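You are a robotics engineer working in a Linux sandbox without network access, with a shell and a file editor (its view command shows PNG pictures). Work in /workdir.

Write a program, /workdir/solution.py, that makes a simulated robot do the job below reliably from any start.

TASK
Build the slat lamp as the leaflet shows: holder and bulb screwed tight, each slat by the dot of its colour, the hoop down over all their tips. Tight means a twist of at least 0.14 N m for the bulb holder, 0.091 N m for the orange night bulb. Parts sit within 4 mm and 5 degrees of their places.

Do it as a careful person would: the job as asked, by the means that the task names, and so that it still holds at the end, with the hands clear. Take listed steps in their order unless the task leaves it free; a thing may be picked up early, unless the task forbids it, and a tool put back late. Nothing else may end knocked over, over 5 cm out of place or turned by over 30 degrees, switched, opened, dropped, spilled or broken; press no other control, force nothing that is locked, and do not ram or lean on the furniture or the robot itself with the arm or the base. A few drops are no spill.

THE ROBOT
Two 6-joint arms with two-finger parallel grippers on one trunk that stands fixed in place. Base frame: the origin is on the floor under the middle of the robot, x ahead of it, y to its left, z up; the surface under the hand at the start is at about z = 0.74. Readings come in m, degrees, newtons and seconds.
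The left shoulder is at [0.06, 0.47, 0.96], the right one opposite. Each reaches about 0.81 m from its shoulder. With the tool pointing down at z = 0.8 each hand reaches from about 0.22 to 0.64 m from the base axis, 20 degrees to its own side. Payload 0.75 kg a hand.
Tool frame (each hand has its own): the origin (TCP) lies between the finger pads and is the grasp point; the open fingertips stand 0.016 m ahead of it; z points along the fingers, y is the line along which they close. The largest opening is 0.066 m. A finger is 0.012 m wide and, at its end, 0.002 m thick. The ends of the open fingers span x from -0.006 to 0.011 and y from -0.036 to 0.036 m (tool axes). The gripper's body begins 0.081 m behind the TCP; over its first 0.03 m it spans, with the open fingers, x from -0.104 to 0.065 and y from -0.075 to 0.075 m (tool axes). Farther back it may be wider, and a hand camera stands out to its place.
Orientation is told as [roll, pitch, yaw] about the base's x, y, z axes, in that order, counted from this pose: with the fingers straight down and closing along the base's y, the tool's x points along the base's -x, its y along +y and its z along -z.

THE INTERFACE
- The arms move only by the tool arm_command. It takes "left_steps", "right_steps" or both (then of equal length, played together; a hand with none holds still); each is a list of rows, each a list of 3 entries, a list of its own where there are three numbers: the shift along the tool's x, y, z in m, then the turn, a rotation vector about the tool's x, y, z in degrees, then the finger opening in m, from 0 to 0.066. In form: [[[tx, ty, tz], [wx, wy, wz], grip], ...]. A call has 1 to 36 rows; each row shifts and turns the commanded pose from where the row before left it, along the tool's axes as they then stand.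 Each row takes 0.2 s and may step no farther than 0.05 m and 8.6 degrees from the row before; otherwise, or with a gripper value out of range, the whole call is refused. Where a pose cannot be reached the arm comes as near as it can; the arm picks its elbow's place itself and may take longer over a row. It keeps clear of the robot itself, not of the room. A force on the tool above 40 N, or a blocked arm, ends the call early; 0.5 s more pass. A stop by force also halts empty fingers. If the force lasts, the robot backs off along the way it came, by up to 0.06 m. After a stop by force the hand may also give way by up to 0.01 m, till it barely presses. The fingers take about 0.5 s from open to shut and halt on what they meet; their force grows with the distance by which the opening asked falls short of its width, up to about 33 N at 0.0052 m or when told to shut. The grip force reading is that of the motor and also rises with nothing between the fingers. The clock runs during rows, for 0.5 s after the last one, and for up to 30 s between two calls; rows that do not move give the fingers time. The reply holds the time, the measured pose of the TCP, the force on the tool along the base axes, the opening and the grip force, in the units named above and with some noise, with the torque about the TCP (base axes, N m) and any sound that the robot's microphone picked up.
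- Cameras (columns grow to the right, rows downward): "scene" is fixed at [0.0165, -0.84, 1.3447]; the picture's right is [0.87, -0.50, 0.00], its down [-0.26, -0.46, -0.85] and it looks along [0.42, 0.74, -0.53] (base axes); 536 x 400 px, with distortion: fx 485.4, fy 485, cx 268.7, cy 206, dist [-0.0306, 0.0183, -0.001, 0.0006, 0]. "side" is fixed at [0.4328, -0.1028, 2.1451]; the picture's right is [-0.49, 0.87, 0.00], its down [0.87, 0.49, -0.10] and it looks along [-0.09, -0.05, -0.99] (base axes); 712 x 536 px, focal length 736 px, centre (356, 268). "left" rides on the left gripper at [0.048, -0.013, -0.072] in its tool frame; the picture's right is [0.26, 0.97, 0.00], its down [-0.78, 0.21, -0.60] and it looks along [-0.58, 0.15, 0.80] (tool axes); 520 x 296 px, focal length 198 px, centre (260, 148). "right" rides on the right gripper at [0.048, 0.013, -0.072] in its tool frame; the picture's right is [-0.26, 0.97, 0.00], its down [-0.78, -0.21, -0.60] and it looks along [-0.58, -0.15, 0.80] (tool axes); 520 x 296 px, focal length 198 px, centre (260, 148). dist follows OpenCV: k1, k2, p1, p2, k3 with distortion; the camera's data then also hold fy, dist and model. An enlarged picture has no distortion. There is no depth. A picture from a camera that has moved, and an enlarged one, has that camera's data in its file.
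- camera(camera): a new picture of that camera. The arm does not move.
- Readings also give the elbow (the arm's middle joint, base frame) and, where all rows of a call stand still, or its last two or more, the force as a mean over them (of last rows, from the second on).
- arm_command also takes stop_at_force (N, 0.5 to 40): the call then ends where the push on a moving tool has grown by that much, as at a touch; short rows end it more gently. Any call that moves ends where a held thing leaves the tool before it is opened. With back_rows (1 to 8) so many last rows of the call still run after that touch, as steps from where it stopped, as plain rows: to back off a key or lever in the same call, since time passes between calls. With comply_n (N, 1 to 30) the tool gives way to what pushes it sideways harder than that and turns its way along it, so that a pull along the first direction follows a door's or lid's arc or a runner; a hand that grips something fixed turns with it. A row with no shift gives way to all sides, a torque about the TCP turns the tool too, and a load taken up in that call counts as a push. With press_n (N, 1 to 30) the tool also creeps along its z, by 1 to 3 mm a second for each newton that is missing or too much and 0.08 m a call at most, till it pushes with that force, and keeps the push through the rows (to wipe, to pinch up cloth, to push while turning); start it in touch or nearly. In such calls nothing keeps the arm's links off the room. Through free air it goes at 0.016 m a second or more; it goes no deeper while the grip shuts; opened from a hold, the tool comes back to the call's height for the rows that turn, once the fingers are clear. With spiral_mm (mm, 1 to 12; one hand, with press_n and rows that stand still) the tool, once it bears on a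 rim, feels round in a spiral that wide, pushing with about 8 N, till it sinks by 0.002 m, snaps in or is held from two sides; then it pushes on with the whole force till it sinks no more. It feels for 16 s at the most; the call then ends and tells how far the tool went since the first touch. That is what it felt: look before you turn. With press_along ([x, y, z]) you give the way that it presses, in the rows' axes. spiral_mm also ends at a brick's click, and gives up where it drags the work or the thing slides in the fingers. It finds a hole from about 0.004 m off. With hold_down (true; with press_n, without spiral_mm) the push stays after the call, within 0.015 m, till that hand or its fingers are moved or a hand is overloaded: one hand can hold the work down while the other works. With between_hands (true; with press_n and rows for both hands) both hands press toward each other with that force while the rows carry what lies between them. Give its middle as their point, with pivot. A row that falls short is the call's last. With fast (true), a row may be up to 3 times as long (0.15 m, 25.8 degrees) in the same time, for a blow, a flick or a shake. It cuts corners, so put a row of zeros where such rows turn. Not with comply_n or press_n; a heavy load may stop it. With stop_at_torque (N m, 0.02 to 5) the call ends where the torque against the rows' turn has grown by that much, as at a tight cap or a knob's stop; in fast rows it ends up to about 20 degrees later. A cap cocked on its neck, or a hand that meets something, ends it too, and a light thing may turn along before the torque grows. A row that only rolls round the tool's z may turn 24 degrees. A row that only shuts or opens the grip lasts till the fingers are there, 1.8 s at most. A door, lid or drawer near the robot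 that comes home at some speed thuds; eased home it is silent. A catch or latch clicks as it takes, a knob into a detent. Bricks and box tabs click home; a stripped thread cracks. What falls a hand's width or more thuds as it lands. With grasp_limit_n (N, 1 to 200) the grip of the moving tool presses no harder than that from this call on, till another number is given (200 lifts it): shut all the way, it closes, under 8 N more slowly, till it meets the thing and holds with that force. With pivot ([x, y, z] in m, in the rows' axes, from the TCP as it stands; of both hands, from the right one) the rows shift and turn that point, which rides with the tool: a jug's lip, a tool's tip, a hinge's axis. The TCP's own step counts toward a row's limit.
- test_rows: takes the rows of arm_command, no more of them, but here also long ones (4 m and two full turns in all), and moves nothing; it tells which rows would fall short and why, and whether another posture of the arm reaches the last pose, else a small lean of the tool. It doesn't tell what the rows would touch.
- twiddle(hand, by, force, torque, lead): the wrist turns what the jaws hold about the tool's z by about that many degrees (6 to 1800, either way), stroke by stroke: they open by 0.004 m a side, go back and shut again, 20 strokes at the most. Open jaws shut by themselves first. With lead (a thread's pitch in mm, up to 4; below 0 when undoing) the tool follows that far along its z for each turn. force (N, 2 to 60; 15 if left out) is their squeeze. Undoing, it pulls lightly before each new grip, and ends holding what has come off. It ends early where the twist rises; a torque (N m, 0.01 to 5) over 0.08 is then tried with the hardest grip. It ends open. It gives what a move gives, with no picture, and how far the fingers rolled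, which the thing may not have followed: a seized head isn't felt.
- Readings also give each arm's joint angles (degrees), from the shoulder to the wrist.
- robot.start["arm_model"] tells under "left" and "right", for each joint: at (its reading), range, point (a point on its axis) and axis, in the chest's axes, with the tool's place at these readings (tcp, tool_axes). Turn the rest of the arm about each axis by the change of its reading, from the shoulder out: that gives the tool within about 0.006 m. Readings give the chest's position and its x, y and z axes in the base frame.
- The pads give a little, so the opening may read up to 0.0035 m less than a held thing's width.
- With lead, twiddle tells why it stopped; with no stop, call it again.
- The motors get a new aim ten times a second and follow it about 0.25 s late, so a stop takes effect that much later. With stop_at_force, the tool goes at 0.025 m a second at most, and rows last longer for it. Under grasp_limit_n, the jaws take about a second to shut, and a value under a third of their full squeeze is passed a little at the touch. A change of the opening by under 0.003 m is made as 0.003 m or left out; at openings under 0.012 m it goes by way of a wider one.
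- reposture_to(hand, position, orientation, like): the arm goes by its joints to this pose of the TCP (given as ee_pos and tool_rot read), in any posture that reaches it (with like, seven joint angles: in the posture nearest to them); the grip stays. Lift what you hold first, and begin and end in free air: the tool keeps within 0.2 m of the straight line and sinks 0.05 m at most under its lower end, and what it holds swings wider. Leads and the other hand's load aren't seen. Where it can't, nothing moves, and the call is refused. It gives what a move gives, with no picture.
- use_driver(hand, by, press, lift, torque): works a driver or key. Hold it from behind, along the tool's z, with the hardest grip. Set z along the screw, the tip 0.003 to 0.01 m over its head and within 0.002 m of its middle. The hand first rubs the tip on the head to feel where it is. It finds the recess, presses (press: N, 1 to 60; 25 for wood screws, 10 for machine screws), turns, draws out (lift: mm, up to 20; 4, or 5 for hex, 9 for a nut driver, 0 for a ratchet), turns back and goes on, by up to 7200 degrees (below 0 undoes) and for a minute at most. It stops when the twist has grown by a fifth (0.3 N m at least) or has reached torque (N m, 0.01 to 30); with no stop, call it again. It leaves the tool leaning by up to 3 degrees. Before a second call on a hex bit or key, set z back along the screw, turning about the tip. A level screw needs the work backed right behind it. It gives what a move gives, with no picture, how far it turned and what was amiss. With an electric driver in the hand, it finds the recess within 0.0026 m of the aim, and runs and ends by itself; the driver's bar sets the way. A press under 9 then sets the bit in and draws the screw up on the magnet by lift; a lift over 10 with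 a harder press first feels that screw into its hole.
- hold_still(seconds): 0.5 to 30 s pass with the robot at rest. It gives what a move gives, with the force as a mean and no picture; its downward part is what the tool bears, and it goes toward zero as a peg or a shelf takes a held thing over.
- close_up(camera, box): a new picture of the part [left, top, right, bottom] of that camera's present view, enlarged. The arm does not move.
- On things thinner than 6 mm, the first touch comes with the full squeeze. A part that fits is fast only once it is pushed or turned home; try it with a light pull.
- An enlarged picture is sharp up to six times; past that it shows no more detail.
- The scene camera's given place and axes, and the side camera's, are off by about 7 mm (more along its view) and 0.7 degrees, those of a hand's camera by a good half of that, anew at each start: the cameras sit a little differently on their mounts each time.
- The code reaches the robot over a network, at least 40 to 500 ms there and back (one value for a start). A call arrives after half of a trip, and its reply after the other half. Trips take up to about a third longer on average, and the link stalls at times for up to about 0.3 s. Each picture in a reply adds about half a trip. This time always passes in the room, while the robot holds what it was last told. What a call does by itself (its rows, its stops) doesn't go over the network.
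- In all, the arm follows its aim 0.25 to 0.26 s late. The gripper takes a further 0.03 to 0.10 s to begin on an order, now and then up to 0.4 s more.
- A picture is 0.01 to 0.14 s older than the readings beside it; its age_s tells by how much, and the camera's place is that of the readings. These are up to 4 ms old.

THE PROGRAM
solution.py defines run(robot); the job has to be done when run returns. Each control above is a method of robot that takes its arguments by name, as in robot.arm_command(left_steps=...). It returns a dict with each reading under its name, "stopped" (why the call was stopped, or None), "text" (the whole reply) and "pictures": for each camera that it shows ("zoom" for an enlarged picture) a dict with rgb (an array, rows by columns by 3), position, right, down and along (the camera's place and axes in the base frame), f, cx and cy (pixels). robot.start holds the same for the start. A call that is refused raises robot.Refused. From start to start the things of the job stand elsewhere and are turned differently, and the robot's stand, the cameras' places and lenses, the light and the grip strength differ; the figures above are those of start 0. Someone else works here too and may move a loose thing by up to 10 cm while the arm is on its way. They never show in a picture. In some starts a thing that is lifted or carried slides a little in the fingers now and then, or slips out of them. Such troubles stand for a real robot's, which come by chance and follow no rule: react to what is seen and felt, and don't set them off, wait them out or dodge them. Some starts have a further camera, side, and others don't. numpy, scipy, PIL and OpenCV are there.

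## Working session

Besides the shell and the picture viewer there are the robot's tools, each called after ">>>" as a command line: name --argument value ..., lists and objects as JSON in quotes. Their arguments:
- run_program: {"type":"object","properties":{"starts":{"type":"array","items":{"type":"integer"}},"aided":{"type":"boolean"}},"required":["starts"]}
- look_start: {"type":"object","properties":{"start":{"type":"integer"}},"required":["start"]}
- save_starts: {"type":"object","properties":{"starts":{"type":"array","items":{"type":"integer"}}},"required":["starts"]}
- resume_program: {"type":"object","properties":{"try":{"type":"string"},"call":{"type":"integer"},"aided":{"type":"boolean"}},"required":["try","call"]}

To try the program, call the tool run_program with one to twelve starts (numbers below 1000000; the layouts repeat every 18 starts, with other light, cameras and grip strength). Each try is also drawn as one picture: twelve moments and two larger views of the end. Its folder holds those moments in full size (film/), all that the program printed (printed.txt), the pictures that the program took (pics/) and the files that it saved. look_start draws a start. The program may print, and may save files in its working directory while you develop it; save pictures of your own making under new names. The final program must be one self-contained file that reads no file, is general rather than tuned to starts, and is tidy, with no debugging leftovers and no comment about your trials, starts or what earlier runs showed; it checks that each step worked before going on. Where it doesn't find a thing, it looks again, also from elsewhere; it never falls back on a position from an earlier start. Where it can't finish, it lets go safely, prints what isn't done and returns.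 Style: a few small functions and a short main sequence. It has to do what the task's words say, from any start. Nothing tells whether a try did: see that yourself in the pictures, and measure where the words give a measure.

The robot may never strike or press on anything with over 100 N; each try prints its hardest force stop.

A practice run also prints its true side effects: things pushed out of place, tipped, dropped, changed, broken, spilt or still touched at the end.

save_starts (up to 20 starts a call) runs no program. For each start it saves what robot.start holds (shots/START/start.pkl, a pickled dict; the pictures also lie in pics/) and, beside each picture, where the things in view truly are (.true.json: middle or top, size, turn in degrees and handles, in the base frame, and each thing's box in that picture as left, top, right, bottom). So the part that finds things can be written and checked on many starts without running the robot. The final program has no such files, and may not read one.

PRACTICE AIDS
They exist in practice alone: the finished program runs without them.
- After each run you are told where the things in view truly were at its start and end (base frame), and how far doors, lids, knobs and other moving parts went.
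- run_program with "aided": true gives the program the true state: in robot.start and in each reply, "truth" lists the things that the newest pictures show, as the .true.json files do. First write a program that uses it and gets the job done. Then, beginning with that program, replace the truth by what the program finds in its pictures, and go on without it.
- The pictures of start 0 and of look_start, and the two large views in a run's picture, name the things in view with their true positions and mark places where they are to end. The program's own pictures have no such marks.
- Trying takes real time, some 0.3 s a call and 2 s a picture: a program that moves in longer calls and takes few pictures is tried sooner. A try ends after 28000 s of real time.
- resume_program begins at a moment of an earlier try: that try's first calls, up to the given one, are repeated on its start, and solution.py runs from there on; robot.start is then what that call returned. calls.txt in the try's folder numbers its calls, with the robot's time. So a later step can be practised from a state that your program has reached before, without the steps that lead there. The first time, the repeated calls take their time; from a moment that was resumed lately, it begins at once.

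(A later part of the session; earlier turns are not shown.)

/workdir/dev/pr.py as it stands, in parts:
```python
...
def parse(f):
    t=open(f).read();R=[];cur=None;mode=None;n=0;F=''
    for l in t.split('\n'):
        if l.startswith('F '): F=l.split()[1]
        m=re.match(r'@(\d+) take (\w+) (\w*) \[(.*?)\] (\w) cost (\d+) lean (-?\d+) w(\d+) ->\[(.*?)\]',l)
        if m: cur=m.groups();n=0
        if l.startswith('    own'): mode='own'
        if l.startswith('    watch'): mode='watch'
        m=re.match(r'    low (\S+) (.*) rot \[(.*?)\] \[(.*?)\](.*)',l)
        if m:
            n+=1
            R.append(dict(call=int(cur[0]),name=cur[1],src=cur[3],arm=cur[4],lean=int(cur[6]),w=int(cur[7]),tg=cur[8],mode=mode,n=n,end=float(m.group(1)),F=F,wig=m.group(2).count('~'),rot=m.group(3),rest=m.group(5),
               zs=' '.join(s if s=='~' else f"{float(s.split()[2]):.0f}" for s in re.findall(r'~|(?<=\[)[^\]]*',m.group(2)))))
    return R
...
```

>>> run_program --starts '[230,231,232,233,234,235,236,237,238,239,240,241]' --aided true

```text
start 230: the program ran to its end; ended at 1656 s after 704 calls; force stops 0; side effects: none; picture: runs/039_start230/film.png
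truly, at the start (base frame, m): shade slat middle [0.324, -0.295, 0.813], turned -90.0 degrees; shade slat middle [0.278, 0.015, 0.813], turned -90.0 degrees; shade slat middle [0.416, -0.295, 0.813], turned -90.0 degrees; shade slat middle [0.462, 0.015, 0.813], turned -90.0 degrees; shade slat middle [0.37, 0.015, 0.813], turned -90.0 degrees; shade slat middle [0.462, -0.295, 0.813], turned -90.0 degrees; shade slat middle [0.508, 0.015, 0.813], turned -90.0 degrees; shade slat middle [0.278, -0.295, 0.813], turned -90.0 degrees; shade slat middle [0.508, -0.295, 0.813], turned -90.0 degrees; shade slat middle [0.416, 0.015, 0.813], turned -90.0 degrees; shade slat middle [0.324, 0.015, 0.813], turned -90.0 degrees; shade slat middle [0.37, -0.295, 0.813], turned -90.0 degrees; grooved hoop middle [0.417, 0.196, 0.758], turned -13.0 degrees; bulb holder middle [0.403, -0.443, 0.766], turned -17.0 degrees; orange night bulb middle [0.492, -0.503, 0.763], turned -174.0 degrees; slotted lamp base middle [0.405, -0.14, 0.771], turned -90.0 degrees
truly, at the end (base frame, m): shade slat middle [0.429, -0.099, 0.827], turned 149.0 degrees; shade slat middle [0.405, -0.094, 0.827], turned 179.0 degrees; shade slat middle [0.379, -0.182, 0.827], turned 149.0 degrees; shade slat middle [0.46, 0.014, 0.813], turned -90.0 degrees; shade slat middle [0.368, 0.015, 0.813], turned -90.0 degrees; shade slat middle [0.459, -0.296, 0.813], turned -90.0 degrees; shade slat middle [0.45, -0.141, 0.827], turned -91.0 degrees; shade slat middle [0.446, -0.117, 0.827], turned 119.0 degrees; shade slat middle [0.505, -0.296, 0.813], turned -90.0 degrees; shade slat middle [0.443, -0.164, 0.827], turned -121.0 degrees; shade slat middle [0.38, -0.098, 0.827], turned -152.0 degrees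; shade slat middle [0.329, -0.37, 0.76], turned -28.0 degrees; grooved hoop middle [0.417, 0.195, 0.758], turned -14.0 degrees; bulb holder middle [0.404, -0.14, 0.8], turned -6.0 degrees; orange night bulb middle [0.404, -0.14, 0.832], turned 70.0 degrees; slotted lamp base middle [0.404, -0.14, 0.771], turned -91.0 degrees

CRASH Trouble('the slat does not get to its place')['run:1493', 'run:1441', 'bring:1313']

start 231: the program ran to its end; ended at 1395 s after 735 calls; force stops 0; side effects: none; picture: runs/039_start231/film.png
truly, at the start (base frame, m): shade slat middle [0.324, -0.195, 0.813], turned -90.0 degrees; shade slat middle [0.278, 0.115, 0.813], turned -90.0 degrees; shade slat middle [0.416, -0.195, 0.813], turned -90.0 degrees; shade slat middle [0.462, 0.115, 0.813], turned -90.0 degrees; shade slat middle [0.37, 0.115, 0.813], turned -90.0 degrees; shade slat middle [0.462, -0.195, 0.813], turned -90.0 degrees; shade slat middle [0.508, 0.115, 0.813], turned -90.0 degrees; shade slat middle [0.278, -0.195, 0.813], turned -90.0 degrees; shade slat middle [0.508, -0.195, 0.813], turned -90.0 degrees; shade slat middle [0.416, 0.115, 0.813], turned -90.0 degrees; shade slat middle [0.324, 0.115, 0.813], turned -90.0 degrees; shade slat middle [0.37, -0.195, 0.813], turned -90.0 degrees; grooved hoop middle [0.4, 0.292, 0.758], turned -86.0 degrees; bulb holder middle [0.366, -0.401, 0.766], turned -178.0 degrees; orange night bulb middle [0.419, -0.329, 0.763], turned -49.0 degrees; slotted lamp base middle [0.405, -0.04, 0.771], turned -90.0 degrees
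truly, at the end (base frame, m): shade slat middle [0.429, -0.082, 0.827], turned -151.0 degrees; shade slat middle [0.447, -0.064, 0.827], turned -121.0 degrees; shade slat middle [0.381, -0.081, 0.827], turned -31.0 degrees; shade slat middle [0.447, -0.016, 0.827], turned -61.0 degrees; shade slat middle [0.43, 0.002, 0.827], turned -31.0 degrees; shade slat middle [0.363, -0.063, 0.827], turned -61.0 degrees; shade slat middle [0.382, 0.002, 0.827], turned 29.0 degrees; shade slat middle [0.364, -0.015, 0.827], turned -121.0 degrees; shade slat middle [0.357, -0.039, 0.827], turned -91.0 degrees; shade slat middle [0.406, 0.008, 0.827], turned -1.0 degrees; shade slat middle [0.453, -0.04, 0.827], turned -91.0 degrees; shade slat middle [0.405, -0.088, 0.827], turned 179.0 degrees; grooved hoop middle [0.406, -0.04, 0.887], turned 153.0 degrees; bulb holder middle [0.405, -0.04, 0.8], turned 148.0 degrees; orange night bulb middle [0.405, -0.04, 0.832], turned -120.0 degrees

start 232: the program ran to its end; ended at 1424 s after 767 calls; force stops 0; side effects: none; picture: runs/039_start232/film.png
truly, at the start (base frame, m): shade slat middle [0.324, -0.345, 0.813], turned -90.0 degrees; shade slat middle [0.278, -0.035, 0.813], turned -90.0 degrees; shade slat middle [0.416, -0.345, 0.813], turned -90.0 degrees; shade slat middle [0.462, -0.035, 0.813], turned -90.0 degrees; shade slat middle [0.37, -0.035, 0.813], turned -90.0 degrees; shade slat middle [0.462, -0.345, 0.813], turned -90.0 degrees; shade slat middle [0.508, -0.035, 0.813], turned -90.0 degrees; shade slat middle [0.278, -0.345, 0.813], turned -90.0 degrees; shade slat middle [0.508, -0.345, 0.813], turned -90.0 degrees; shade slat middle [0.416, -0.035, 0.813], turned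 -90.0 degrees; shade slat middle [0.324, -0.035, 0.813], turned -90.0 degrees; shade slat middle [0.37, -0.345, 0.813], turned -90.0 degrees; grooved hoop middle [0.357, 0.082, 0.758], turned -43.0 degrees; bulb holder middle [0.324, -0.563, 0.766], turned 9.0 degrees; orange night bulb middle [0.435, -0.393, 0.763], turned -101.0 degrees; slotted lamp base middle [0.405, -0.19, 0.771], turned -90.0 degrees
truly, at the end (base frame, m): shade slat middle [0.429, -0.232, 0.827], turned -151.0 degrees; shade slat middle [0.447, -0.214, 0.827], turned -121.0 degrees; shade slat middle [0.381, -0.231, 0.827], turned 149.0 degrees; shade slat middle [0.364, -0.165, 0.827], turned -121.0 degrees; shade slat middle [0.43, -0.148, 0.827], turned 149.0 degrees; shade slat middle [0.406, -0.142, 0.827], turned 179.0 degrees; shade slat middle [0.453, -0.19, 0.827], turned -91.0 degrees; shade slat middle [0.447, -0.166, 0.827], turned -61.0 degrees; shade slat middle [0.357, -0.189, 0.827], turned -91.0 degrees; shade slat middle [0.364, -0.213, 0.827], turned 119.0 degrees; shade slat middle [0.382, -0.148, 0.827], turned -151.0 degrees; shade slat middle [0.405, -0.238, 0.827], turned 179.0 degrees; grooved hoop middle [0.406, -0.189, 0.887], turned -91.0 degrees; bulb holder middle [0.405, -0.19, 0.8], turned 61.0 degrees; orange night bulb middle [0.405, -0.19, 0.832], turned 73.0 degrees; slotted lamp base middle [0.405, -0.19, 0.771], turned -91.0 degrees

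start 233: the program ran to its end; ended at 1839 s after 943 calls; force stops 0; side effects: none; picture: runs/039_start233/film.png
truly, at the start (base frame, m): shade slat middle [0.324, -0.295, 0.813], turned -90.0 degrees; shade slat middle [0.278, 0.015, 0.813], turned -90.0 degrees; shade slat middle [0.416, -0.295, 0.813], turned -90.0 degrees; shade slat middle [0.462, 0.015, 0.813], turned -90.0 degrees; shade slat middle [0.37, 0.015, 0.813], turned -90.0 degrees; shade slat middle [0.462, -0.295, 0.813], turned -90.0 degrees; shade slat middle [0.508, 0.015, 0.813], turned -90.0 degrees; shade slat middle [0.278, -0.295, 0.813], turned -90.0 degrees; shade slat middle [0.508, -0.295, 0.813], turned -90.0 degrees; shade slat middle [0.416, 0.015, 0.813], turned -90.0 degrees; shade slat middle [0.324, 0.015, 0.813], turned -90.0 degrees; shade slat middle [0.37, -0.295, 0.813], turned -90.0 degrees; grooved hoop middle [0.344, 0.173, 0.758], turned -89.0 degrees; bulb holder middle [0.379, -0.346, 0.766], turned -107.0 degrees; orange night bulb middle [0.396, -0.452, 0.763], turned -116.0 degrees; slotted lamp base middle [0.405, -0.14, 0.771], turned -90.0 degrees
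truly, at the end (base frame, m): shade slat middle [0.429, -0.182, 0.827], turned -151.0 degrees; shade slat middle [0.406, -0.093, 0.827], turned 179.0 degrees; shade slat middle [0.381, -0.181, 0.827], turned 149.0 degrees; shade slat middle [0.364, -0.115, 0.827], turned -121.0 degrees; shade slat middle [0.43, -0.099, 0.827], turned 149.0 degrees; shade slat middle [0.363, -0.163, 0.827], turned -61.0 degrees; shade slat middle [0.453, -0.141, 0.827], turned -91.0 degrees; shade slat middle [0.447, -0.117, 0.827], turned 119.0 degrees; shade slat middle [0.357, -0.139, 0.827], turned -91.0 degrees; shade slat middle [0.447, -0.164, 0.827], turned -121.0 degrees; shade slat middle [0.382, -0.098, 0.827], turned -151.0 degrees; shade slat middle [0.405, -0.188, 0.827], turned 179.0 degrees; grooved hoop middle [0.405, -0.14, 0.887], turned 120.0 degrees; bulb holder middle [0.405, -0.14, 0.8], turned -46.0 degrees; orange night bulb middle [0.405, -0.14, 0.832], turned 72.0 degrees; slotted lamp base middle [0.405, -0.14, 0.771], turned -91.0 degrees

start 234: the program ran to its end; ended at 1715 s after 783 calls; force stops 0; side effects: none; picture: runs/039_start234/film.png
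truly, at the start (base frame, m): shade slat middle [0.324, -0.295, 0.813], turned -90.0 degrees; shade slat middle [0.278, 0.015, 0.813], turned -90.0 degrees; shade slat middle [0.416, -0.295, 0.813], turned -90.0 degrees; shade slat middle [0.462, 0.015, 0.813], turned -90.0 degrees; shade slat middle [0.37, 0.015, 0.813], turned -90.0 degrees; shade slat middle [0.462, -0.295, 0.813], turned -90.0 degrees; shade slat middle [0.508, 0.015, 0.813], turned -90.0 degrees; shade slat middle [0.278, -0.295, 0.813], turned -90.0 degrees; shade slat middle [0.508, -0.295, 0.813], turned -90.0 degrees; shade slat middle [0.416, 0.015, 0.813], turned -90.0 degrees; shade slat middle [0.324, 0.015, 0.813], turned -90.0 degrees; shade slat middle [0.37, -0.295, 0.813], turned -90.0 degrees; grooved hoop middle [0.355, 0.157, 0.758], turned -81.0 degrees; bulb holder middle [0.311, -0.384, 0.766], turned 48.0 degrees; orange night bulb middle [0.421, -0.479, 0.763], turned 46.0 degrees; slotted lamp base middle [0.405, -0.14, 0.771], turned -90.0 degrees
truly, at the end (base frame, m): shade slat middle [0.356, -0.141, 0.827], turned -91.0 degrees; shade slat middle [0.363, -0.165, 0.827], turned -60.0 degrees; shade slat middle [0.38, -0.099, 0.827], turned -150.0 degrees; shade slat middle [0.363, -0.117, 0.827], turned -121.0 degrees; shade slat middle [0.429, -0.183, 0.827], turned -150.0 degrees; shade slat middle [0.446, -0.165, 0.827], turned -121.0 degrees; shade slat middle [0.452, -0.141, 0.827], turned -90.0 degrees; shade slat middle [0.404, -0.189, 0.827], turned 180.0 degrees; shade slat middle [0.428, -0.099, 0.827], turned 150.0 degrees; shade slat middle [0.404, -0.093, 0.827], turned 180.0 degrees; shade slat middle [0.38, -0.182, 0.827], turned 150.0 degrees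; shade slat middle [0.446, -0.117, 0.827], turned 120.0 degrees; grooved hoop middle [0.406, -0.141, 0.887], turned -88.0 degrees; bulb holder middle [0.404, -0.141, 0.8], turned -15.0 degrees; orange night bulb middle [0.404, -0.141, 0.832], turned 54.0 degrees; slotted lamp base middle [0.404, -0.141, 0.771], turned -90.0 degrees

start 235: the program ran to its end; ended at 1554 s after 797 calls; force stops 0; side effects: none; picture: runs/039_start235/film.png
truly, at the start (base frame, m): shade slat middle [0.324, -0.295, 0.813], turned -90.0 degrees; shade slat middle [0.278, 0.015, 0.813], turned -90.0 degrees; shade slat middle [0.416, -0.295, 0.813], turned -90.0 degrees; shade slat middle [0.462, 0.015, 0.813], turned -90.0 degrees; shade slat middle [0.37, 0.015, 0.813], turned -90.0 degrees; shade slat middle [0.462, -0.295, 0.813], turned -90.0 degrees; shade slat middle [0.508, 0.015, 0.813], turned -90.0 degrees; shade slat middle [0.278, -0.295, 0.813], turned -90.0 degrees; shade slat middle [0.508, -0.295, 0.813], turned -90.0 degrees; shade slat middle [0.416, 0.015, 0.813], turned -90.0 degrees; shade slat middle [0.324, 0.015, 0.813], turned -90.0 degrees; shade slat middle [0.37, -0.295, 0.813], turned -90.0 degrees; grooved hoop middle [0.394, 0.231, 0.758], turned -36.0 degrees; bulb holder middle [0.307, -0.352, 0.766], turned 23.0 degrees; orange night bulb middle [0.447, -0.474, 0.763], turned -120.0 degrees; slotted lamp base middle [0.405, -0.14, 0.771], turned -90.0 degrees
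truly, at the end (base frame, m): shade slat middle [0.43, -0.099, 0.827], turned 149.0 degrees; shade slat middle [0.406, -0.093, 0.827], turned 179.0 degrees; shade slat middle [0.381, -0.181, 0.827], turned 149.0 degrees; shade slat middle [0.447, -0.116, 0.827], turned 119.0 degrees; shade slat middle [0.429, -0.182, 0.827], turned -151.0 degrees; shade slat middle [0.364, -0.164, 0.828], turned -61.0 degrees; shade slat middle [0.454, -0.14, 0.827], turned -91.0 degrees; shade slat middle [0.364, -0.116, 0.827], turned -121.0 degrees; shade slat middle [0.358, -0.139, 0.828], turned -91.0 degrees; shade slat middle [0.447, -0.165, 0.827], turned -121.0 degrees; shade slat middle [0.382, -0.098, 0.827], turned -151.0 degrees; shade slat middle [0.405, -0.189, 0.827], turned 179.0 degrees; grooved hoop middle [0.406, -0.142, 0.888], turned 109.0 degrees; bulb holder middle [0.405, -0.14, 0.8], turned -13.0 degrees; orange night bulb middle [0.405, -0.14, 0.832], turned 73.0 degrees

start 236: the program ran to its end; ended at 1537 s after 744 calls; force stops 0; side effects: none; picture: runs/039_start236/film.png
truly, at the start (base frame, m): shade slat middle [0.324, -0.295, 0.813], turned -90.0 degrees; shade slat middle [0.278, 0.015, 0.813], turned -90.0 degrees; shade slat middle [0.416, -0.295, 0.813], turned -90.0 degrees; shade slat middle [0.462, 0.015, 0.813], turned -90.0 degrees; shade slat middle [0.37, 0.015, 0.813], turned -90.0 degrees; shade slat middle [0.462, -0.295, 0.813], turned -90.0 degrees; shade slat middle [0.508, 0.015, 0.813], turned -90.0 degrees; shade slat middle [0.278, -0.295, 0.813], turned -90.0 degrees; shade slat middle [0.508, -0.295, 0.813], turned -90.0 degrees; shade slat middle [0.416, 0.015, 0.813], turned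 -90.0 degrees; shade slat middle [0.324, 0.015, 0.813], turned -90.0 degrees; shade slat middle [0.37, -0.295, 0.813], turned -90.0 degrees; grooved hoop middle [0.414, 0.126, 0.758], turned 60.0 degrees; bulb holder middle [0.359, -0.503, 0.766], turned -145.0 degrees; orange night bulb middle [0.453, -0.369, 0.763], turned -1.0 degrees; slotted lamp base middle [0.405, -0.14, 0.771], turned -90.0 degrees
truly, at the end (base frame, m): shade slat middle [0.429, -0.182, 0.827], turned -151.0 degrees; shade slat middle [0.406, -0.092, 0.827], turned 179.0 degrees; shade slat middle [0.381, -0.181, 0.827], turned 149.0 degrees; shade slat middle [0.364, -0.115, 0.827], turned -121.0 degrees; shade slat middle [0.43, -0.098, 0.827], turned 149.0 degrees; shade slat middle [0.364, -0.163, 0.827], turned -61.0 degrees; shade slat middle [0.454, -0.14, 0.827], turned -91.0 degrees; shade slat middle [0.448, -0.116, 0.827], turned 119.0 degrees; shade slat middle [0.358, -0.139, 0.827], turned -91.0 degrees; shade slat middle [0.447, -0.164, 0.827], turned -121.0 degrees; shade slat middle [0.382, -0.098, 0.827], turned -151.0 degrees; shade slat middle [0.405, -0.187, 0.827], turned 179.0 degrees; grooved hoop middle [0.407, -0.139, 0.887], turned 61.0 degrees; bulb holder middle [0.405, -0.14, 0.8], turned -32.0 degrees; orange night bulb middle [0.405, -0.14, 0.832], turned 92.0 degrees; slotted lamp base middle [0.405, -0.14, 0.771], turned -91.0 degrees

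start 237: the program ran to its end; ended at 1674 s after 842 calls; force stops 0; side effects: none; picture: runs/039_start237/film.png
truly, at the start (base frame, m): shade slat middle [0.374, -0.395, 0.813], turned -90.0 degrees; shade slat middle [0.328, -0.085, 0.813], turned -90.0 degrees; shade slat middle [0.466, -0.395, 0.813], turned -90.0 degrees; shade slat middle [0.512, -0.085, 0.813], turned -90.0 degrees; shade slat middle [0.42, -0.085, 0.813], turned -90.0 degrees; shade slat middle [0.512, -0.395, 0.813], turned -90.0 degrees; shade slat middle [0.558, -0.085, 0.813], turned -90.0 degrees; shade slat middle [0.328, -0.395, 0.813], turned -90.0 degrees; shade slat middle [0.558, -0.395, 0.813], turned -90.0 degrees; shade slat middle [0.466, -0.085, 0.813], turned -90.0 degrees; shade slat middle [0.374, -0.085, 0.813], turned -90.0 degrees; shade slat middle [0.42, -0.395, 0.813], turned -90.0 degrees; grooved hoop middle [0.487, 0.09, 0.758], turned 58.0 degrees; bulb holder middle [0.379, -0.6, 0.766], turned 14.0 degrees; orange night bulb middle [0.53, -0.505, 0.763], turned -179.0 degrees; slotted lamp base middle [0.455, -0.24, 0.771], turned -90.0 degrees
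truly, at the end (base frame, m): shade slat middle [0.408, -0.239, 0.828], turned -91.0 degrees; shade slat middle [0.455, -0.192, 0.827], turned 179.0 degrees; shade slat middle [0.431, -0.198, 0.827], turned -151.0 degrees; shade slat middle [0.414, -0.216, 0.827], turned -122.0 degrees; shade slat middle [0.478, -0.282, 0.827], turned -151.0 degrees; shade slat middle [0.496, -0.265, 0.827], turned -121.0 degrees; shade slat middle [0.504, -0.241, 0.827], turned -91.0 degrees; shade slat middle [0.454, -0.288, 0.827], turned 179.0 degrees; shade slat middle [0.48, -0.198, 0.827], turned 149.0 degrees; shade slat middle [0.413, -0.263, 0.827], turned -61.0 degrees; shade slat middle [0.431, -0.281, 0.828], turned 149.0 degrees; shade slat middle [0.497, -0.216, 0.827], turned 119.0 degrees; grooved hoop middle [0.458, -0.239, 0.887], turned 43.0 degrees; bulb holder middle [0.455, -0.24, 0.8], turned -28.0 degrees; orange night bulb middle [0.455, -0.24, 0.832], turned 64.0 degrees; slotted lamp base middle [0.455, -0.24, 0.771], turned -91.0 degrees

start 238: the program ran to its end; ended at 1634 s after 795 calls; force stops 0; side effects: none; picture: runs/039_start238/film.png
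truly, at the start (base frame, m): shade slat middle [0.374, -0.245, 0.813], turned -90.0 degrees; shade slat middle [0.328, 0.065, 0.813], turned -90.0 degrees; shade slat middle [0.466, -0.245, 0.813], turned -90.0 degrees; shade slat middle [0.512, 0.065, 0.813], turned -90.0 degrees; shade slat middle [0.42, 0.065, 0.813], turned -90.0 degrees; shade slat middle [0.512, -0.245, 0.813], turned -90.0 degrees; shade slat middle [0.558, 0.065, 0.813], turned -90.0 degrees; shade slat middle [0.328, -0.245, 0.813], turned -90.0 degrees; shade slat middle [0.558, -0.245, 0.813], turned -90.0 degrees; shade slat middle [0.466, 0.065, 0.813], turned -90.0 degrees; shade slat middle [0.374, 0.065, 0.813], turned -90.0 degrees; shade slat middle [0.42, -0.245, 0.813], turned -90.0 degrees; grooved hoop middle [0.407, 0.17, 0.758], turned 61.0 degrees; bulb holder middle [0.441, -0.315, 0.766], turned -32.0 degrees; orange night bulb middle [0.48, -0.366, 0.763], turned -73.0 degrees; slotted lamp base middle [0.455, -0.09, 0.771], turned -90.0 degrees
truly, at the end (base frame, m): shade slat middle [0.479, -0.131, 0.827], turned -150.0 degrees; shade slat middle [0.455, -0.041, 0.827], turned 180.0 degrees; shade slat middle [0.431, -0.048, 0.827], turned -151.0 degrees; shade slat middle [0.497, -0.066, 0.827], turned -60.0 degrees; shade slat middle [0.479, -0.048, 0.827], turned 150.0 degrees; shade slat middle [0.413, -0.113, 0.827], turned -61.0 degrees; shade slat middle [0.43, -0.131, 0.827], turned -29.0 degrees; shade slat middle [0.413, -0.065, 0.827], turned -121.0 degrees; shade slat middle [0.407, -0.089, 0.827], turned -91.0 degrees; shade slat middle [0.496, -0.114, 0.827], turned -120.0 degrees; shade slat middle [0.503, -0.089, 0.827], turned -90.0 degrees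; shade slat middle [0.455, -0.137, 0.827], turned 179.0 degrees; grooved hoop middle [0.454, -0.09, 0.887], turned -110.0 degrees; bulb holder middle [0.455, -0.089, 0.8], turned 141.0 degrees; orange night bulb middle [0.455, -0.089, 0.832], turned -91.0 degrees

start 239: the program ran to its end; ended at 1720 s after 836 calls; force stops 0; side effects: none; picture: runs/039_start239/film.png
truly, at the start (base frame, m): shade slat middle [0.424, -0.345, 0.813], turned -90.0 degrees; shade slat middle [0.378, -0.035, 0.813], turned -90.0 degrees; shade slat middle [0.516, -0.345, 0.813], turned -90.0 degrees; shade slat middle [0.562, -0.035, 0.813], turned -90.0 degrees; shade slat middle [0.47, -0.035, 0.813], turned -90.0 degrees; shade slat middle [0.562, -0.345, 0.813], turned -90.0 degrees; shade slat middle [0.608, -0.035, 0.813], turned -90.0 degrees; shade slat middle [0.378, -0.345, 0.813], turned -90.0 degrees; shade slat middle [0.608, -0.345, 0.813], turned -90.0 degrees; shade slat middle [0.516, -0.035, 0.813], turned -90.0 degrees; shade slat middle [0.424, -0.035, 0.813], turned -90.0 degrees; shade slat middle [0.47, -0.345, 0.813], turned -90.0 degrees; grooved hoop middle [0.533, 0.185, 0.758], turned 121.0 degrees; bulb holder middle [0.483, -0.513, 0.766], turned 177.0 degrees; orange night bulb middle [0.576, -0.458, 0.763], turned 96.0 degrees; slotted lamp base middle [0.505, -0.19, 0.771], turned -90.0 degrees
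truly, at the end (base frame, m): shade slat middle [0.53, -0.232, 0.827], turned -150.0 degrees; shade slat middle [0.464, -0.214, 0.827], turned -60.0 degrees; shade slat middle [0.482, -0.232, 0.827], turned 150.0 degrees; shade slat middle [0.464, -0.166, 0.827], turned -120.0 degrees; shade slat middle [0.53, -0.149, 0.827], turned 150.0 degrees; shade slat middle [0.547, -0.215, 0.827], turned -120.0 degrees; shade slat middle [0.554, -0.191, 0.827], turned -90.0 degrees; shade slat middle [0.548, -0.167, 0.827], turned -60.0 degrees; shade slat middle [0.458, -0.19, 0.827], turned -90.0 degrees; shade slat middle [0.506, -0.142, 0.827], turned 180.0 degrees; shade slat middle [0.482, -0.149, 0.827], turned -150.0 degrees; shade slat middle [0.506, -0.239, 0.827], turned 180.0 degrees; grooved hoop middle [0.506, -0.19, 0.887], turned -91.0 degrees; bulb holder middle [0.506, -0.191, 0.8], turned 151.0 degrees; orange night bulb middle [0.506, -0.191, 0.832], turned 39.0 degrees; slotted lamp base middle [0.506, -0.191, 0.771], turned -90.0 degrees

start 240: the program ran to its end; ended at 2097 s after 1070 calls; force stops 0; side effects: slat is still touched; picture: runs/039_start240/film.png
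truly, at the start (base frame, m): shade slat middle [0.324, -0.395, 0.813], turned -90.0 degrees; shade slat middle [0.278, -0.085, 0.813], turned -90.0 degrees; shade slat middle [0.416, -0.395, 0.813], turned -90.0 degrees; shade slat middle [0.462, -0.085, 0.813], turned -90.0 degrees; shade slat middle [0.37, -0.085, 0.813], turned -90.0 degrees; shade slat middle [0.462, -0.395, 0.813], turned -90.0 degrees; shade slat middle [0.508, -0.085, 0.813], turned -90.0 degrees; shade slat middle [0.278, -0.395, 0.813], turned -90.0 degrees; shade slat middle [0.508, -0.395, 0.813], turned -90.0 degrees; shade slat middle [0.416, -0.085, 0.813], turned -90.0 degrees; shade slat middle [0.324, -0.085, 0.813], turned -90.0 degrees; shade slat middle [0.37, -0.395, 0.813], turned -90.0 degrees; grooved hoop middle [0.374, 0.05, 0.758], turned -56.0 degrees; bulb holder middle [0.368, -0.707, 0.755], turned 98.0 degrees; orange night bulb middle [0.452, -0.655, 0.752], turned 74.0 degrees; slotted lamp base middle [0.405, -0.24, 0.771], turned -90.0 degrees
truly, at the end (base frame, m): shade slat middle [0.429, -0.284, 0.827], turned -151.0 degrees; shade slat middle [0.444, -0.264, 0.827], turned -121.0 degrees; shade slat middle [0.45, -0.241, 0.827], turned -91.0 degrees; shade slat middle [0.363, -0.216, 0.827], turned -121.0 degrees; shade slat middle [0.428, -0.201, 0.827], turned 149.0 degrees; shade slat middle [0.364, -0.262, 0.864], turned -62.0 degrees; shade slat middle [0.381, -0.198, 0.827], turned -151.0 degrees; shade slat middle [0.444, -0.218, 0.827], turned -61.0 degrees; shade slat middle [0.356, -0.24, 0.827], turned -92.0 degrees; shade slat middle [0.405, -0.192, 0.827], turned 179.0 degrees; shade slat middle [0.379, -0.283, 0.827], turned 149.0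 degrees; shade slat middle [0.404, -0.288, 0.827], turned 179.0 degrees; grooved hoop middle [0.374, 0.05, 0.758], turned -56.0 degrees; bulb holder middle [0.404, -0.24, 0.8], turned 22.0 degrees; orange night bulb middle [0.404, -0.24, 0.832], turned -4.0 degrees; slotted lamp base middle [0.404, -0.24, 0.771], turned -91.0 degrees

CRASH Trouble('the slat does not get to its place')['run:1493', 'run:1441', 'bring:1313']

start 241: the program ran to its end; ended at 1355 s after 714 calls; force stops 0; side effects: none; picture: runs/039_start241/film.png
truly, at the start (base frame, m): shade slat middle [0.324, -0.195, 0.813], turned -90.0 degrees; shade slat middle [0.278, 0.115, 0.813], turned -90.0 degrees; shade slat middle [0.416, -0.195, 0.813], turned -90.0 degrees; shade slat middle [0.462, 0.115, 0.813], turned -90.0 degrees; shade slat middle [0.37, 0.115, 0.813], turned -90.0 degrees; shade slat middle [0.462, -0.195, 0.813], turned -90.0 degrees; shade slat middle [0.508, 0.115, 0.813], turned -90.0 degrees; shade slat middle [0.278, -0.195, 0.813], turned -90.0 degrees; shade slat middle [0.508, -0.195, 0.813], turned -90.0 degrees; shade slat middle [0.416, 0.115, 0.813], turned -90.0 degrees; shade slat middle [0.324, 0.115, 0.813], turned -90.0 degrees; shade slat middle [0.37, -0.195, 0.813], turned -90.0 degrees; grooved hoop middle [0.38, 0.221, 0.758], turned 167.0 degrees; bulb holder middle [0.376, -0.287, 0.766], turned 123.0 degrees; orange night bulb middle [0.439, -0.308, 0.763], turned 139.0 degrees; slotted lamp base middle [0.405, -0.04, 0.771], turned -90.0 degrees
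truly, at the end (base frame, m): shade slat middle [0.429, -0.082, 0.827], turned -151.0 degrees; shade slat middle [0.447, -0.064, 0.827], turned -121.0 degrees; shade slat middle [0.381, -0.081, 0.827], turned 149.0 degrees; shade slat middle [0.447, -0.016, 0.827], turned -60.0 degrees; shade slat middle [0.43, 0.002, 0.827], turned -31.0 degrees; shade slat middle [0.363, -0.063, 0.827], turned -61.0 degrees; shade slat middle [0.382, 0.002, 0.827], turned 29.0 degrees; shade slat middle [0.405, -0.088, 0.827], turned 178.0 degrees; shade slat middle [0.357, -0.039, 0.827], turned -92.0 degrees; shade slat middle [0.405, 0.009, 0.827], turned -1.0 degrees; shade slat middle [0.453, -0.04, 0.827], turned -91.0 degrees; shade slat middle [0.364, -0.015, 0.827], turned -122.0 degrees; grooved hoop middle [0.406, -0.04, 0.887], turned 27.0 degrees; bulb holder middle [0.405, -0.04, 0.8], turned 148.0 degrees; orange night bulb middle [0.405, -0.04, 0.832], turned -121.0 degrees
```

```bash
cd /workdir && sed -i "s/if l.startswith('    watch'): mode='watch'/if l.startswith('    watch'): mode='wW'[l[9]=='2']/" dev/pr.py && python3 dev/pr.py 039; for s in 230 231 232 233 234 235 236 237 238 239 240 241; do echo "== $s"; grep -o "Trying again[^.]*" runs/039_start$s/trace.txt | sort | uniq -c; grep -o "stopped at.*\]" runs/039_start$s/trace.txt | cut -c1-150; done
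```

```text
230 ; hr-45 o-1; br-55 w0; sr30 w3; sr5 o1; sr10 o1; sr5 o1; sr5 o0; sr5 o1; sr5 o15 w0
231 ; hr55 o-2; br-45 w0; sr25 w12 W2; sl15 o0; sr15 o0; sl10 o0; sl5 o0; sl5 o0; sr5 o0; sr5 o0; sr5 o0; sr5 o17 w-2; sr5 o0; sr5 o0; hl0 o-1
232 ; hr-55 o-0; br-75w13 o0; br-55 w-1; sr15 o0; sr-5 o1; sr10 o0; sr5 o1; sr5 o1; sr5 o1; sr5 o1; sr0 o1; sr5 o1; sr10 o16 w-2; sr5 o2; sr5 o1; hr0 o-1
233 ; hr75 o0; hr-55 o-1; br-55 w-0; sr30 w18 W17 W17 W17 W17 W18 W1; sr5 o3; sr10 o1; sr5 o3; sr5 o0; sr10 o16 w0; sr5 o0; sr5 o1; sr5 o1; sr20 w17 w17 W13 W1; sr5 o0; sr5 o3; hr40 o-0
234 ; hr-55 o-1; br-55 w-0; sr30 w3; sr5 o0; sr5 o0; sr5 o2; sr10 o0; sr5 o2; sr5 o16 w-1; sr5 o0; sr5 o0; sr15 w17 W-2; sr5 o0; sr5 o1; hr30 o-0
235 ; hr-85 o1; hr-55 o-2; br-55 w0; sr30 w18 W1; sr15 o0; sr10 o-0; sr5 o1; sr5 o-0; sr5 o0; sr5 o0; sr5 o0; sr5 o17 w-1; sr5 o1; sr5 o1; sr5 o1; hl40 o1
236 ; hr-55 o-1; br-55 w-0; sr35 w2; sr5 o2; sr10 o0; sr5 o1; sr5 o1; sr5 o1; sr5 o1; sr5 o0; sr5 o16 w-2; sr15 o17 w-2; sr5 o0; sr5 o1; hr30 o0
237 ; hr-55 o-1; br-85 o-1; br-65 w-1; sr25 w1; sr5 o0; sr5 o0; sr5 o1; sr5 o1; sr5 o-0; sr5 o16 w1; sr5 o0; sr5 o16 w1; sr10 o17 w1; sr5 o16 w17 W17 W0; sr5 o1; hr40 o1
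238 ; hr-65 o0; hr-55 o-1; br45 w-1; sr15 o15 w3; sl40 w3; sr35 w4; sr30 w4; sr10 o16 w2; sr5 o0; sl45 w-0; sr5 o-0; sr5 o0; sr5 o0; sr5 o-0; sr5 o0; hl0 o-1; hr30 o0
239 ; hr55 o-2; br85 o0; br55 w0; sr45w18 w0; sr5 o0; sr5 o1; sr10 o1; sr20 w1; sr5 o1; sr5 o1; sr5 o1; sr5 o0; sr35 w17 W17 W17 W0; sr5 o16 w1; sr5 o0; hl0 o-1; hr0 o-0
240 ; hr-55 o-1; br-45 w-0; sr5 o1; sr-5 o1; sr5 o0; sr5 o1; sr5 o1; sr10 o1; sr5 o17 w1; sr5 o18 w17 W18 W2; sr5 o16 w-1; sr5 o0; sr5 o0; sr5 o16 w15 W16 W16 W16 W16 W16 W16 W16 W17 W16 W15 W17 W16 W16 W16
241 ; hr-55 o-1; br-65 w-0; sr20 w2; sl15 o3; sr15 o0; sl10 o1; sl5 o0; sl5 o-0; sr5 o0; sr5 o0; sr5 o-0; sr5 o0; sr5 o0; sr5 o1; hl0 o-1
== 230
      1 Trying again: the right arm stopped in row 10 (right hand): the held thing left the tool; the commanded pose is now the measured one
     15 Trying again: the slat cannot be reached
      1 Trying again: the slat did not go all the way down
stopped at call 575 arm_command stopped in row 10 (right hand): the held thing left the tool; the commanded pose is now the measured one ]
== 231
      2 Trying again: the slat did not go all the way down
== 232
      1 Trying again: the slat did not go all the way down
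== 233
     10 Trying again: the slat did not go all the way down
== 234
      2 Trying again: the fingers missed the hoop
      2 Trying again: the slat did not go all the way down
== 235
      1 Trying again: the bulb is not where it was
      1 Trying again: the fingers missed the hoop
      2 Trying again: the slat did not go all the way down
== 236
      2 Trying again: the slat did not go all the way down
== 237
      6 Trying again: the slat did not go all the way down
== 238
      2 Trying again: the slat did not go all the way down
== 239
      4 Trying again: the slat did not go all the way down
== 240
     21 Trying again: the slat did not go all the way down
== 241
```

```bash
cd /workdir && cut -c1-380 runs/039_start230/trace.txt | tail -32
```

```text
@500 take slat green [-83 156 32] r cost 10 lean 5 w3 ->[-24 42 -16] #41 c0.88 [-1.5 -1.0 0.0 -1.8 -0.5 1.2]
    desc True [0.3 0.4 20.9][0.7 0.9 12.8][0.7 0.6 5.6][0.1 -0.8 0.0] w2.0 dots6/0.1 lamp [-0.3 -0.1 -0.2 -0.0 -0.0 -0.0]
    own #42 c0.85 [0.3 0.4 0.5 0.2 -0.5 0.6]
    low 0.8 [1.5 -0.2 26.1][-0.0 -0.2 24.2][-0.3 0.0 21.3][-0.1 0.1 17.2][0.3 0.5 13.4][-0.3 -0.1 7.5][0.3 0.2 4.0][0.9 1.6 0.8] rot [0.2 -0.3 -0.1] [0.7 -2.0 -0.4] #43 c0.87 [-0.2 -0.1 0.7 0.0 0.1 0.6]
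@525 take slat green [13 -155 33] r cost 8 lean 5 w3 ->[-24 -42 -16] #44 c0.87 [-0.5 -3.1 0.0 -2.9 -0.1 0.7]
    desc True [1.1 -0.3 22.4][0.0 0.4 11.3][-0.3 -0.1 5.6][0.2 -0.1 -0.4] w2.0 dots2/0.0 lamp [0.7 -0.0 0.6 -0.1 -0.0 0.2]
    own #45 c0.88 [-2.8 0.6 -0.1 0.4 0.8 -0.2]
    low 15.0 [1.3 1.2 25.8][-0.6 -1.5 22.7][0.4 0.1 20.7][0.1 0.1 16.6][1.6 2.0 15.2][2.3 3.0 15.0] rot [0.4 -0.0 0.2] [1.6 -0.4 0.2]Trying again: the slat did not go all the way down.
 dots2/0.0 lamp [0.2 0.2 -0.2 0.0 0.0 -0.0]
    watch1 dots6/0.1 #46 c0.76 [3.2 -0.0 0.7 0.2 0.1 0.7]
    low 0.5 [2.3 0.8 27.8][-0.4 0.4 22.4][-0.4 0.2 21.3][0.4 0.6 16.4][0.3 0.1 11.9][0.1 -0.3 6.4][0.1 -0.1 1.6][1.2 1.3 0.5] rot [0.3 -0.4 -0.1] [0.6 -0.5 -0.3] #47 c0.88 [-0.1 0.2 0.6 0.2 -0.1 0.3]
@564 take slat blue [-33 -155 32] r cost 9 lean 5 w3 ->[-0 -48 -16] #48 c0.89 [-1.0 -1.0 -0.0 -2.4 -0.2 1.0]
    desc True [0.0 -0.3 20.0][-0.6 -0.3 12.4][0.4 -0.2 4.8][-0.9 1.3 -0.3] w2.0   [stopped at call 575 arm_command stopped in row 10 (right hand): the held thing left the tool; the commanded pose is now the measured one ]
Trying again: the right arm stopped in row 10 (right hand): the held thing left the tool; the commanded pose is now the measured one.
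 exam@577 #49 c0.00 [0.0 0.0 0.0 0.0 -0.0 0.0]
@583 locate slat exam@585 #52 c0.38 [-0.0 -0.0 0.0 0.0 -0.0 0.0] exam@589 #53 c0.41 [0.0 0.0 0.0 -0.0 0.0 0.0] exam@597 #58 c0.48 [-4.5 -7.3 22.8 -1.2 2.1 -3.1] -> [-68 -226 -22] [-0.51 -0.86 -0.02]Trying again: the slat cannot be reached.
 exam@603 #59 c0.81 [3.5 -6.2 8.0 -4.4 -2.5 -6.1]Trying again: the slat cannot be reached.
 exam@609 #60 c0.85 [-0.3 -0.6 -0.4 -0.2 0.0 -5.9]Trying again: the slat cannot be reached.
 exam@616 #61 c0.85 [-0.2 -0.1 0.1 0.0 0.1 0.1]Trying again: the slat cannot be reached.
 exam@623 #62 c0.85 [0.1 0.2 0.0 -0.1 -0.1 -0.9]Trying again: the slat cannot be reached.
 exam@630 #63 c0.85 [-0.0 -0.3 0.0 0.0 -0.0 0.2]Trying again: the slat cannot be reached.
 exam@637 #64 c0.85 [0.0 0.0 0.0 -0.1 0.0 0.1]Trying again: the slat cannot be reached.
 exam@644 #65 c0.85 [0.0 0.0 0.0 0.0 0.0 0.2]Trying again: the slat cannot be reached.
 exam@651 #66 c0.85 [0.1 0.3 -0.1 0.1 -0.0 -0.1]Trying again: the slat cannot be reached.
 exam@658 #67 c0.85 [-0.1 -0.6 -0.1 -0.2 0.1 0.0]Trying again: the slat cannot be reached.
 exam@665 #68 c0.86 [-0.2 0.5 0.3 0.2 -0.1 0.9]Trying again: the slat cannot be reached.
 exam@670 #69 c0.85 [0.3 -0.1 -0.1 -0.1 -0.0 -1.0]Trying again: the slat cannot be reached.
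 exam@677 #70 c0.85 [-0.1 -0.0 0.1 0.0 0.0 -0.3]Trying again: the slat cannot be reached.
 exam@684 #71 c0.85 [-0.0 -0.1 -0.0 -0.1 0.0 -0.3]Trying again: the slat cannot be reached.
 exam@691 #72 c0.85 [0.0 -0.3 -0.0 -0.1 -0.1 -0.0]Trying again: the slat cannot be reached.
 exam@698 #73 c0.85 [-0.0 0.2 -0.0 0.1 0.1 0.1]
CRASH Trouble('the slat does not get to its place')['run:1493', 'run:1441', 'bring:1313']
```

```bash
cd /workdir && cut -c1-330 runs/039_start240/trace.txt | grep -n "" | tail -52 | head -22; echo; grep -A22 -m1 "take slat" runs/039_start233/trace.txt | cut -c1-330
```

```text
81:    low 0.2 [-0.8 -1.4 26.3][1.4 1.5 23.8][1.5 1.2 21.1][0.4 0.2 19.2][-0.2 -0.3 14.7][0.1 0.3 10.3][0.3 0.2 5.0][0.1 -0.3 1.1][1.3 0.7 0.2] rot [-0.0 -0.0 -0.3] [-0.8 -0.4 -0.4] #63 c0.86 [-0.1 0.3 0.6 0.1 0.0 0.5]
82:@752 take slat yellow [60 -155 33] r cost 9 lean 5 w3 ->[-42 -24 -16] #64 c0.86 [-0.0 -1.5 0.0 -2.5 0.3 0.4]
83:    desc True [3.5 1.2 24.1][0.7 -0.5 11.1][-0.1 -0.1 5.5][-0.4 -0.2 -0.2] w2.2 dots3/0.1 lamp [-0.1 0.1 0.3 -0.0 0.0 0.1]
84:    own #65 c0.82 [2.4 -0.2 0.5 -0.0 -1.6 0.3]
85:    low 16.2 [-0.1 -0.2 25.3][-0.4 -0.3 23.3][-0.1 0.2 21.3][3.0 2.0 17.7][3.2 2.0 16.2][3.6 1.9 16.2] rot [0.4 0.1 0.1] [-1.6 0.1 -0.1]Trying again: the slat did not go all the way down.
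86: dots1/0.0 lamp [-0.2 0.1 -0.3 0.0 -0.0 -0.0]
87:    watch1 dots3/0.0 #66 c0.82 [0.7 0.5 -1.1 0.1 -0.6 -0.0]
88:    low 15.3 [-4.1 -2.4 22.2][-0.3 -0.3 22.9][-0.1 -0.1 20.6][3.0 1.4 18.1][3.7 1.6 15.2][3.7 1.5 15.3] rot [1.1 0.1 0.3] [-0.7 0.1 0.1]Trying again: the slat did not go all the way down.
89: dots1/0.0 lamp [0.1 -0.0 0.0 -0.0 0.0 0.0]
90:    watch2 dots3/0.0 dots2/0.0 #67 c0.73 [-0.8 1.2 1.2 0.2 1.2 -0.3]
91:    low 16.5 [-2.8 -2.2 22.8][-0.2 -0.5 22.8][0.6 -0.2 20.8][2.7 2.1 17.4][3.1 2.8 16.4][2.4 2.2 16.5] rot [0.8 0.0 -0.1] [-1.0 -0.1 -0.2]Trying again: the slat did not go all the way down.
92: dots1/0.0 lamp [0.1 -0.2 -0.0 0.0 -0.0 0.0]
93:    watch2 dots4/0.0 dots2/0.0 #68 c0.79 [-0.5 -1.1 -0.1 -0.4 -0.8 0.5]
94:    low 16.3 [-3.0 -2.0 22.2][-0.0 0.1 23.0][-0.0 -0.0 20.4][2.4 1.6 17.2][4.5 2.2 16.5][3.6 1.7 16.3] rot [0.9 -0.1 0.4] [-1.1 0.0 0.1]Trying again: the slat did not go all the way down.
95: dots1/0.0 lamp [-0.2 0.0 0.0 -0.0 0.0 -0.0]
96:    watch2 dots3/0.0 dots5/0.1 #69 c0.80 [0.4 0.5 -0.3 0.1 -0.9 -0.0]
97:    low 16.0 [-3.4 -3.3 22.9][0.4 -0.4 22.8][-0.5 0.1 20.6][2.4 1.9 17.5][3.6 2.5 16.5][3.6 2.0 16.0] rot [0.8 -0.1 -0.2] [-1.0 -0.2 -0.3]Trying again: the slat did not go all the way down.
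98: dots1/0.0 lamp [0.0 -0.1 -0.0 0.0 -0.0 0.0]
99:    watch2 dots3/0.0 dots4/0.0 #70 c0.82 [0.4 -0.4 0.2 -0.1 0.2 0.1]
100:    low 16.2 [-3.3 -2.6 23.0][-0.4 -0.0 23.0][-0.2 0.1 21.1][2.6 1.6 18.1][3.7 1.9 16.3][3.8 2.1 16.2] rot [0.9 0.1 -0.0] [-1.1 -0.1 -0.2]Trying again: the slat did not go all the way down.
101: dots1/0.0 lamp [0.1 0.0 0.0 -0.0 0.0 0.0]
102:    watch2 dots3/0.0 dots2/0.0 #71 c0.82 [-0.2 0.1 0.0 0.1 0.7 0.3]

@382 take slat green [105 155 33] r cost 13 lean 30 w3 ->[48 0 -16] #28 c0.87 [-0.6 -2.5 0.0 -2.3 -0.1 0.6]
    desc True [-0.3 -1.3 20.5][-0.7 0.1 14.3][-0.3 0.6 6.0][0.5 -0.2 -0.6] w2.1 dots1/0.0 lamp [1.3 -0.4 -0.0 -0.1 0.0 -0.2]
    watch1 dots9/0.2 #29 c0.86 [0.4 0.1 2.0 0.1 -0.2 0.5]
    low 17.8 [-1.1 -1.8 24.7][0.4 0.4 23.2][0.3 0.4 21.6][-0.0 0.4 19.1][3.9 1.8 17.8][3.8 3.0 17.6][1.6 2.5 17.8] rot [0.3 0.4 0.1] [-0.7 -1.1 -0.2]Trying again: the slat did not go all the way down.
 dots1/0.0 lamp [0.0 -0.3 0.0 0.0 -0.0 -0.0]
    watch2 dots9/0.2 dots5/0.1 #30 c0.81 [1.4 -0.5 -0.8 -0.1 0.2 0.2]
    low 16.8 [1.8 1.6 25.4][0.4 -0.4 23.5][0.5 -0.4 21.1][0.0 -0.2 17.2][1.4 3.0 16.8][1.1 3.8 16.8] rot [-0.5 -0.2 -0.5] [-1.8 -1.8 -0.3]Trying again: the slat did not go all the way down.
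 dots1/0.0 lamp [0.3 0.2 0.1 0.0 -0.0 -0.0]
    watch2 dots8/0.2 dots5/0.1 #31 c0.82 [-3.1 -0.1 0.4 -0.0 2.0 0.2]
    low 17.3 [0.6 0.3 25.6][0.0 0.2 24.7][-0.6 0.4 21.1][0.7 0.3 17.9][2.0 3.4 17.2][1.3 3.6 17.3] rot [-0.4 -0.4 0.3] [-1.8 -2.1 0.2]Trying again: the slat did not go all the way down.
 dots1/0.0 lamp [-0.2 -0.2 -0.1 -0.0 0.0 0.0]
    watch2 dots9/0.2 dots5/0.1 #32 c0.77 [-3.4 0.1 0.5 0.1 1.8 0.2]
    low 17.3 [1.4 -0.8 24.1][0.0 0.2 23.0][0.2 0.3 21.9][0.3 0.4 21.2][1.3 0.2 17.7][2.2 2.9 17.3][1.5 4.6 17.3] rot [-0.0 0.2 -0.1] [-0.8 -1.4 -0.5]Trying again: the slat did not go all the way down.
 dots1/0.0 lamp [0.1 0.1 0.1 0.0 -0.0 -0.0]
    watch2 dots6/0.2 dots5/0.1 #33 c0.80 [-4.3 -0.1 0.0 -0.2 2.3 0.1]
    low 16.8 [1.7 1.2 27.5][0.1 0.7 25.0][-0.7 -0.9 20.2][0.2 -0.9 18.3][1.5 1.4 17.4][1.8 4.3 17.0][1.9 5.5 16.8] rot [-0.0 -0.3 0.5] [-0.6 -2.2 0.1]Trying again: the slat did not go all the way down.
 dots1/0.0 lamp [0.0 0.1 -0.0 -0.0 0.0 0.0]
    watch2 dots5/0.1 dots9/0.1 #34 c0.69 [-4.8 -0.2 1.2 -0.1 2.8 0.3]
    low 17.7 [0.1 1.3 26.0][0.6 0.1 24.4][0.0 -0.1 21.3][0.7 0.1 18.2][2.0 2.4 18.1][2.0 5.9 17.7] rot [-0.4 -0.1 -0.2] [-0.8 -1.7 -0.7]Trying again: the slat did not go all the way down.
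 dots1/0.0 lamp [-0.0 0.0 -0.0 -0.0 0.0 0.0]
    watch2 dots2/0.0 dots7/0.1 #35 c0.85 [-6.6 0.8 -1.1 0.2 3.1 -0.0]
    low 1.0 [0.9 -0.0 26.1][0.5 -0.3 24.3][1.1 -0.2 22.3][-0.4 0.6 19.2][-0.2 1.0 15.0][-0.3 1.3 10.0][-0.3 1.0 5.9][-0.1 0.6 1.1][0.5 0.3 1.0] rot [-0.5 0.1 0.1] [-0.4 -0.8 0.5] #36 c0.87 [0.0 0.5 0.2 -0.2 -0.6 0.1]
@540 take slat blue [-129 -153 32] r cost 9 lean 5 w3 ->[42 24 -16] #37 c0.88 [-0.4 -0.5 0.0 -1.6 0.0 0.3]
```

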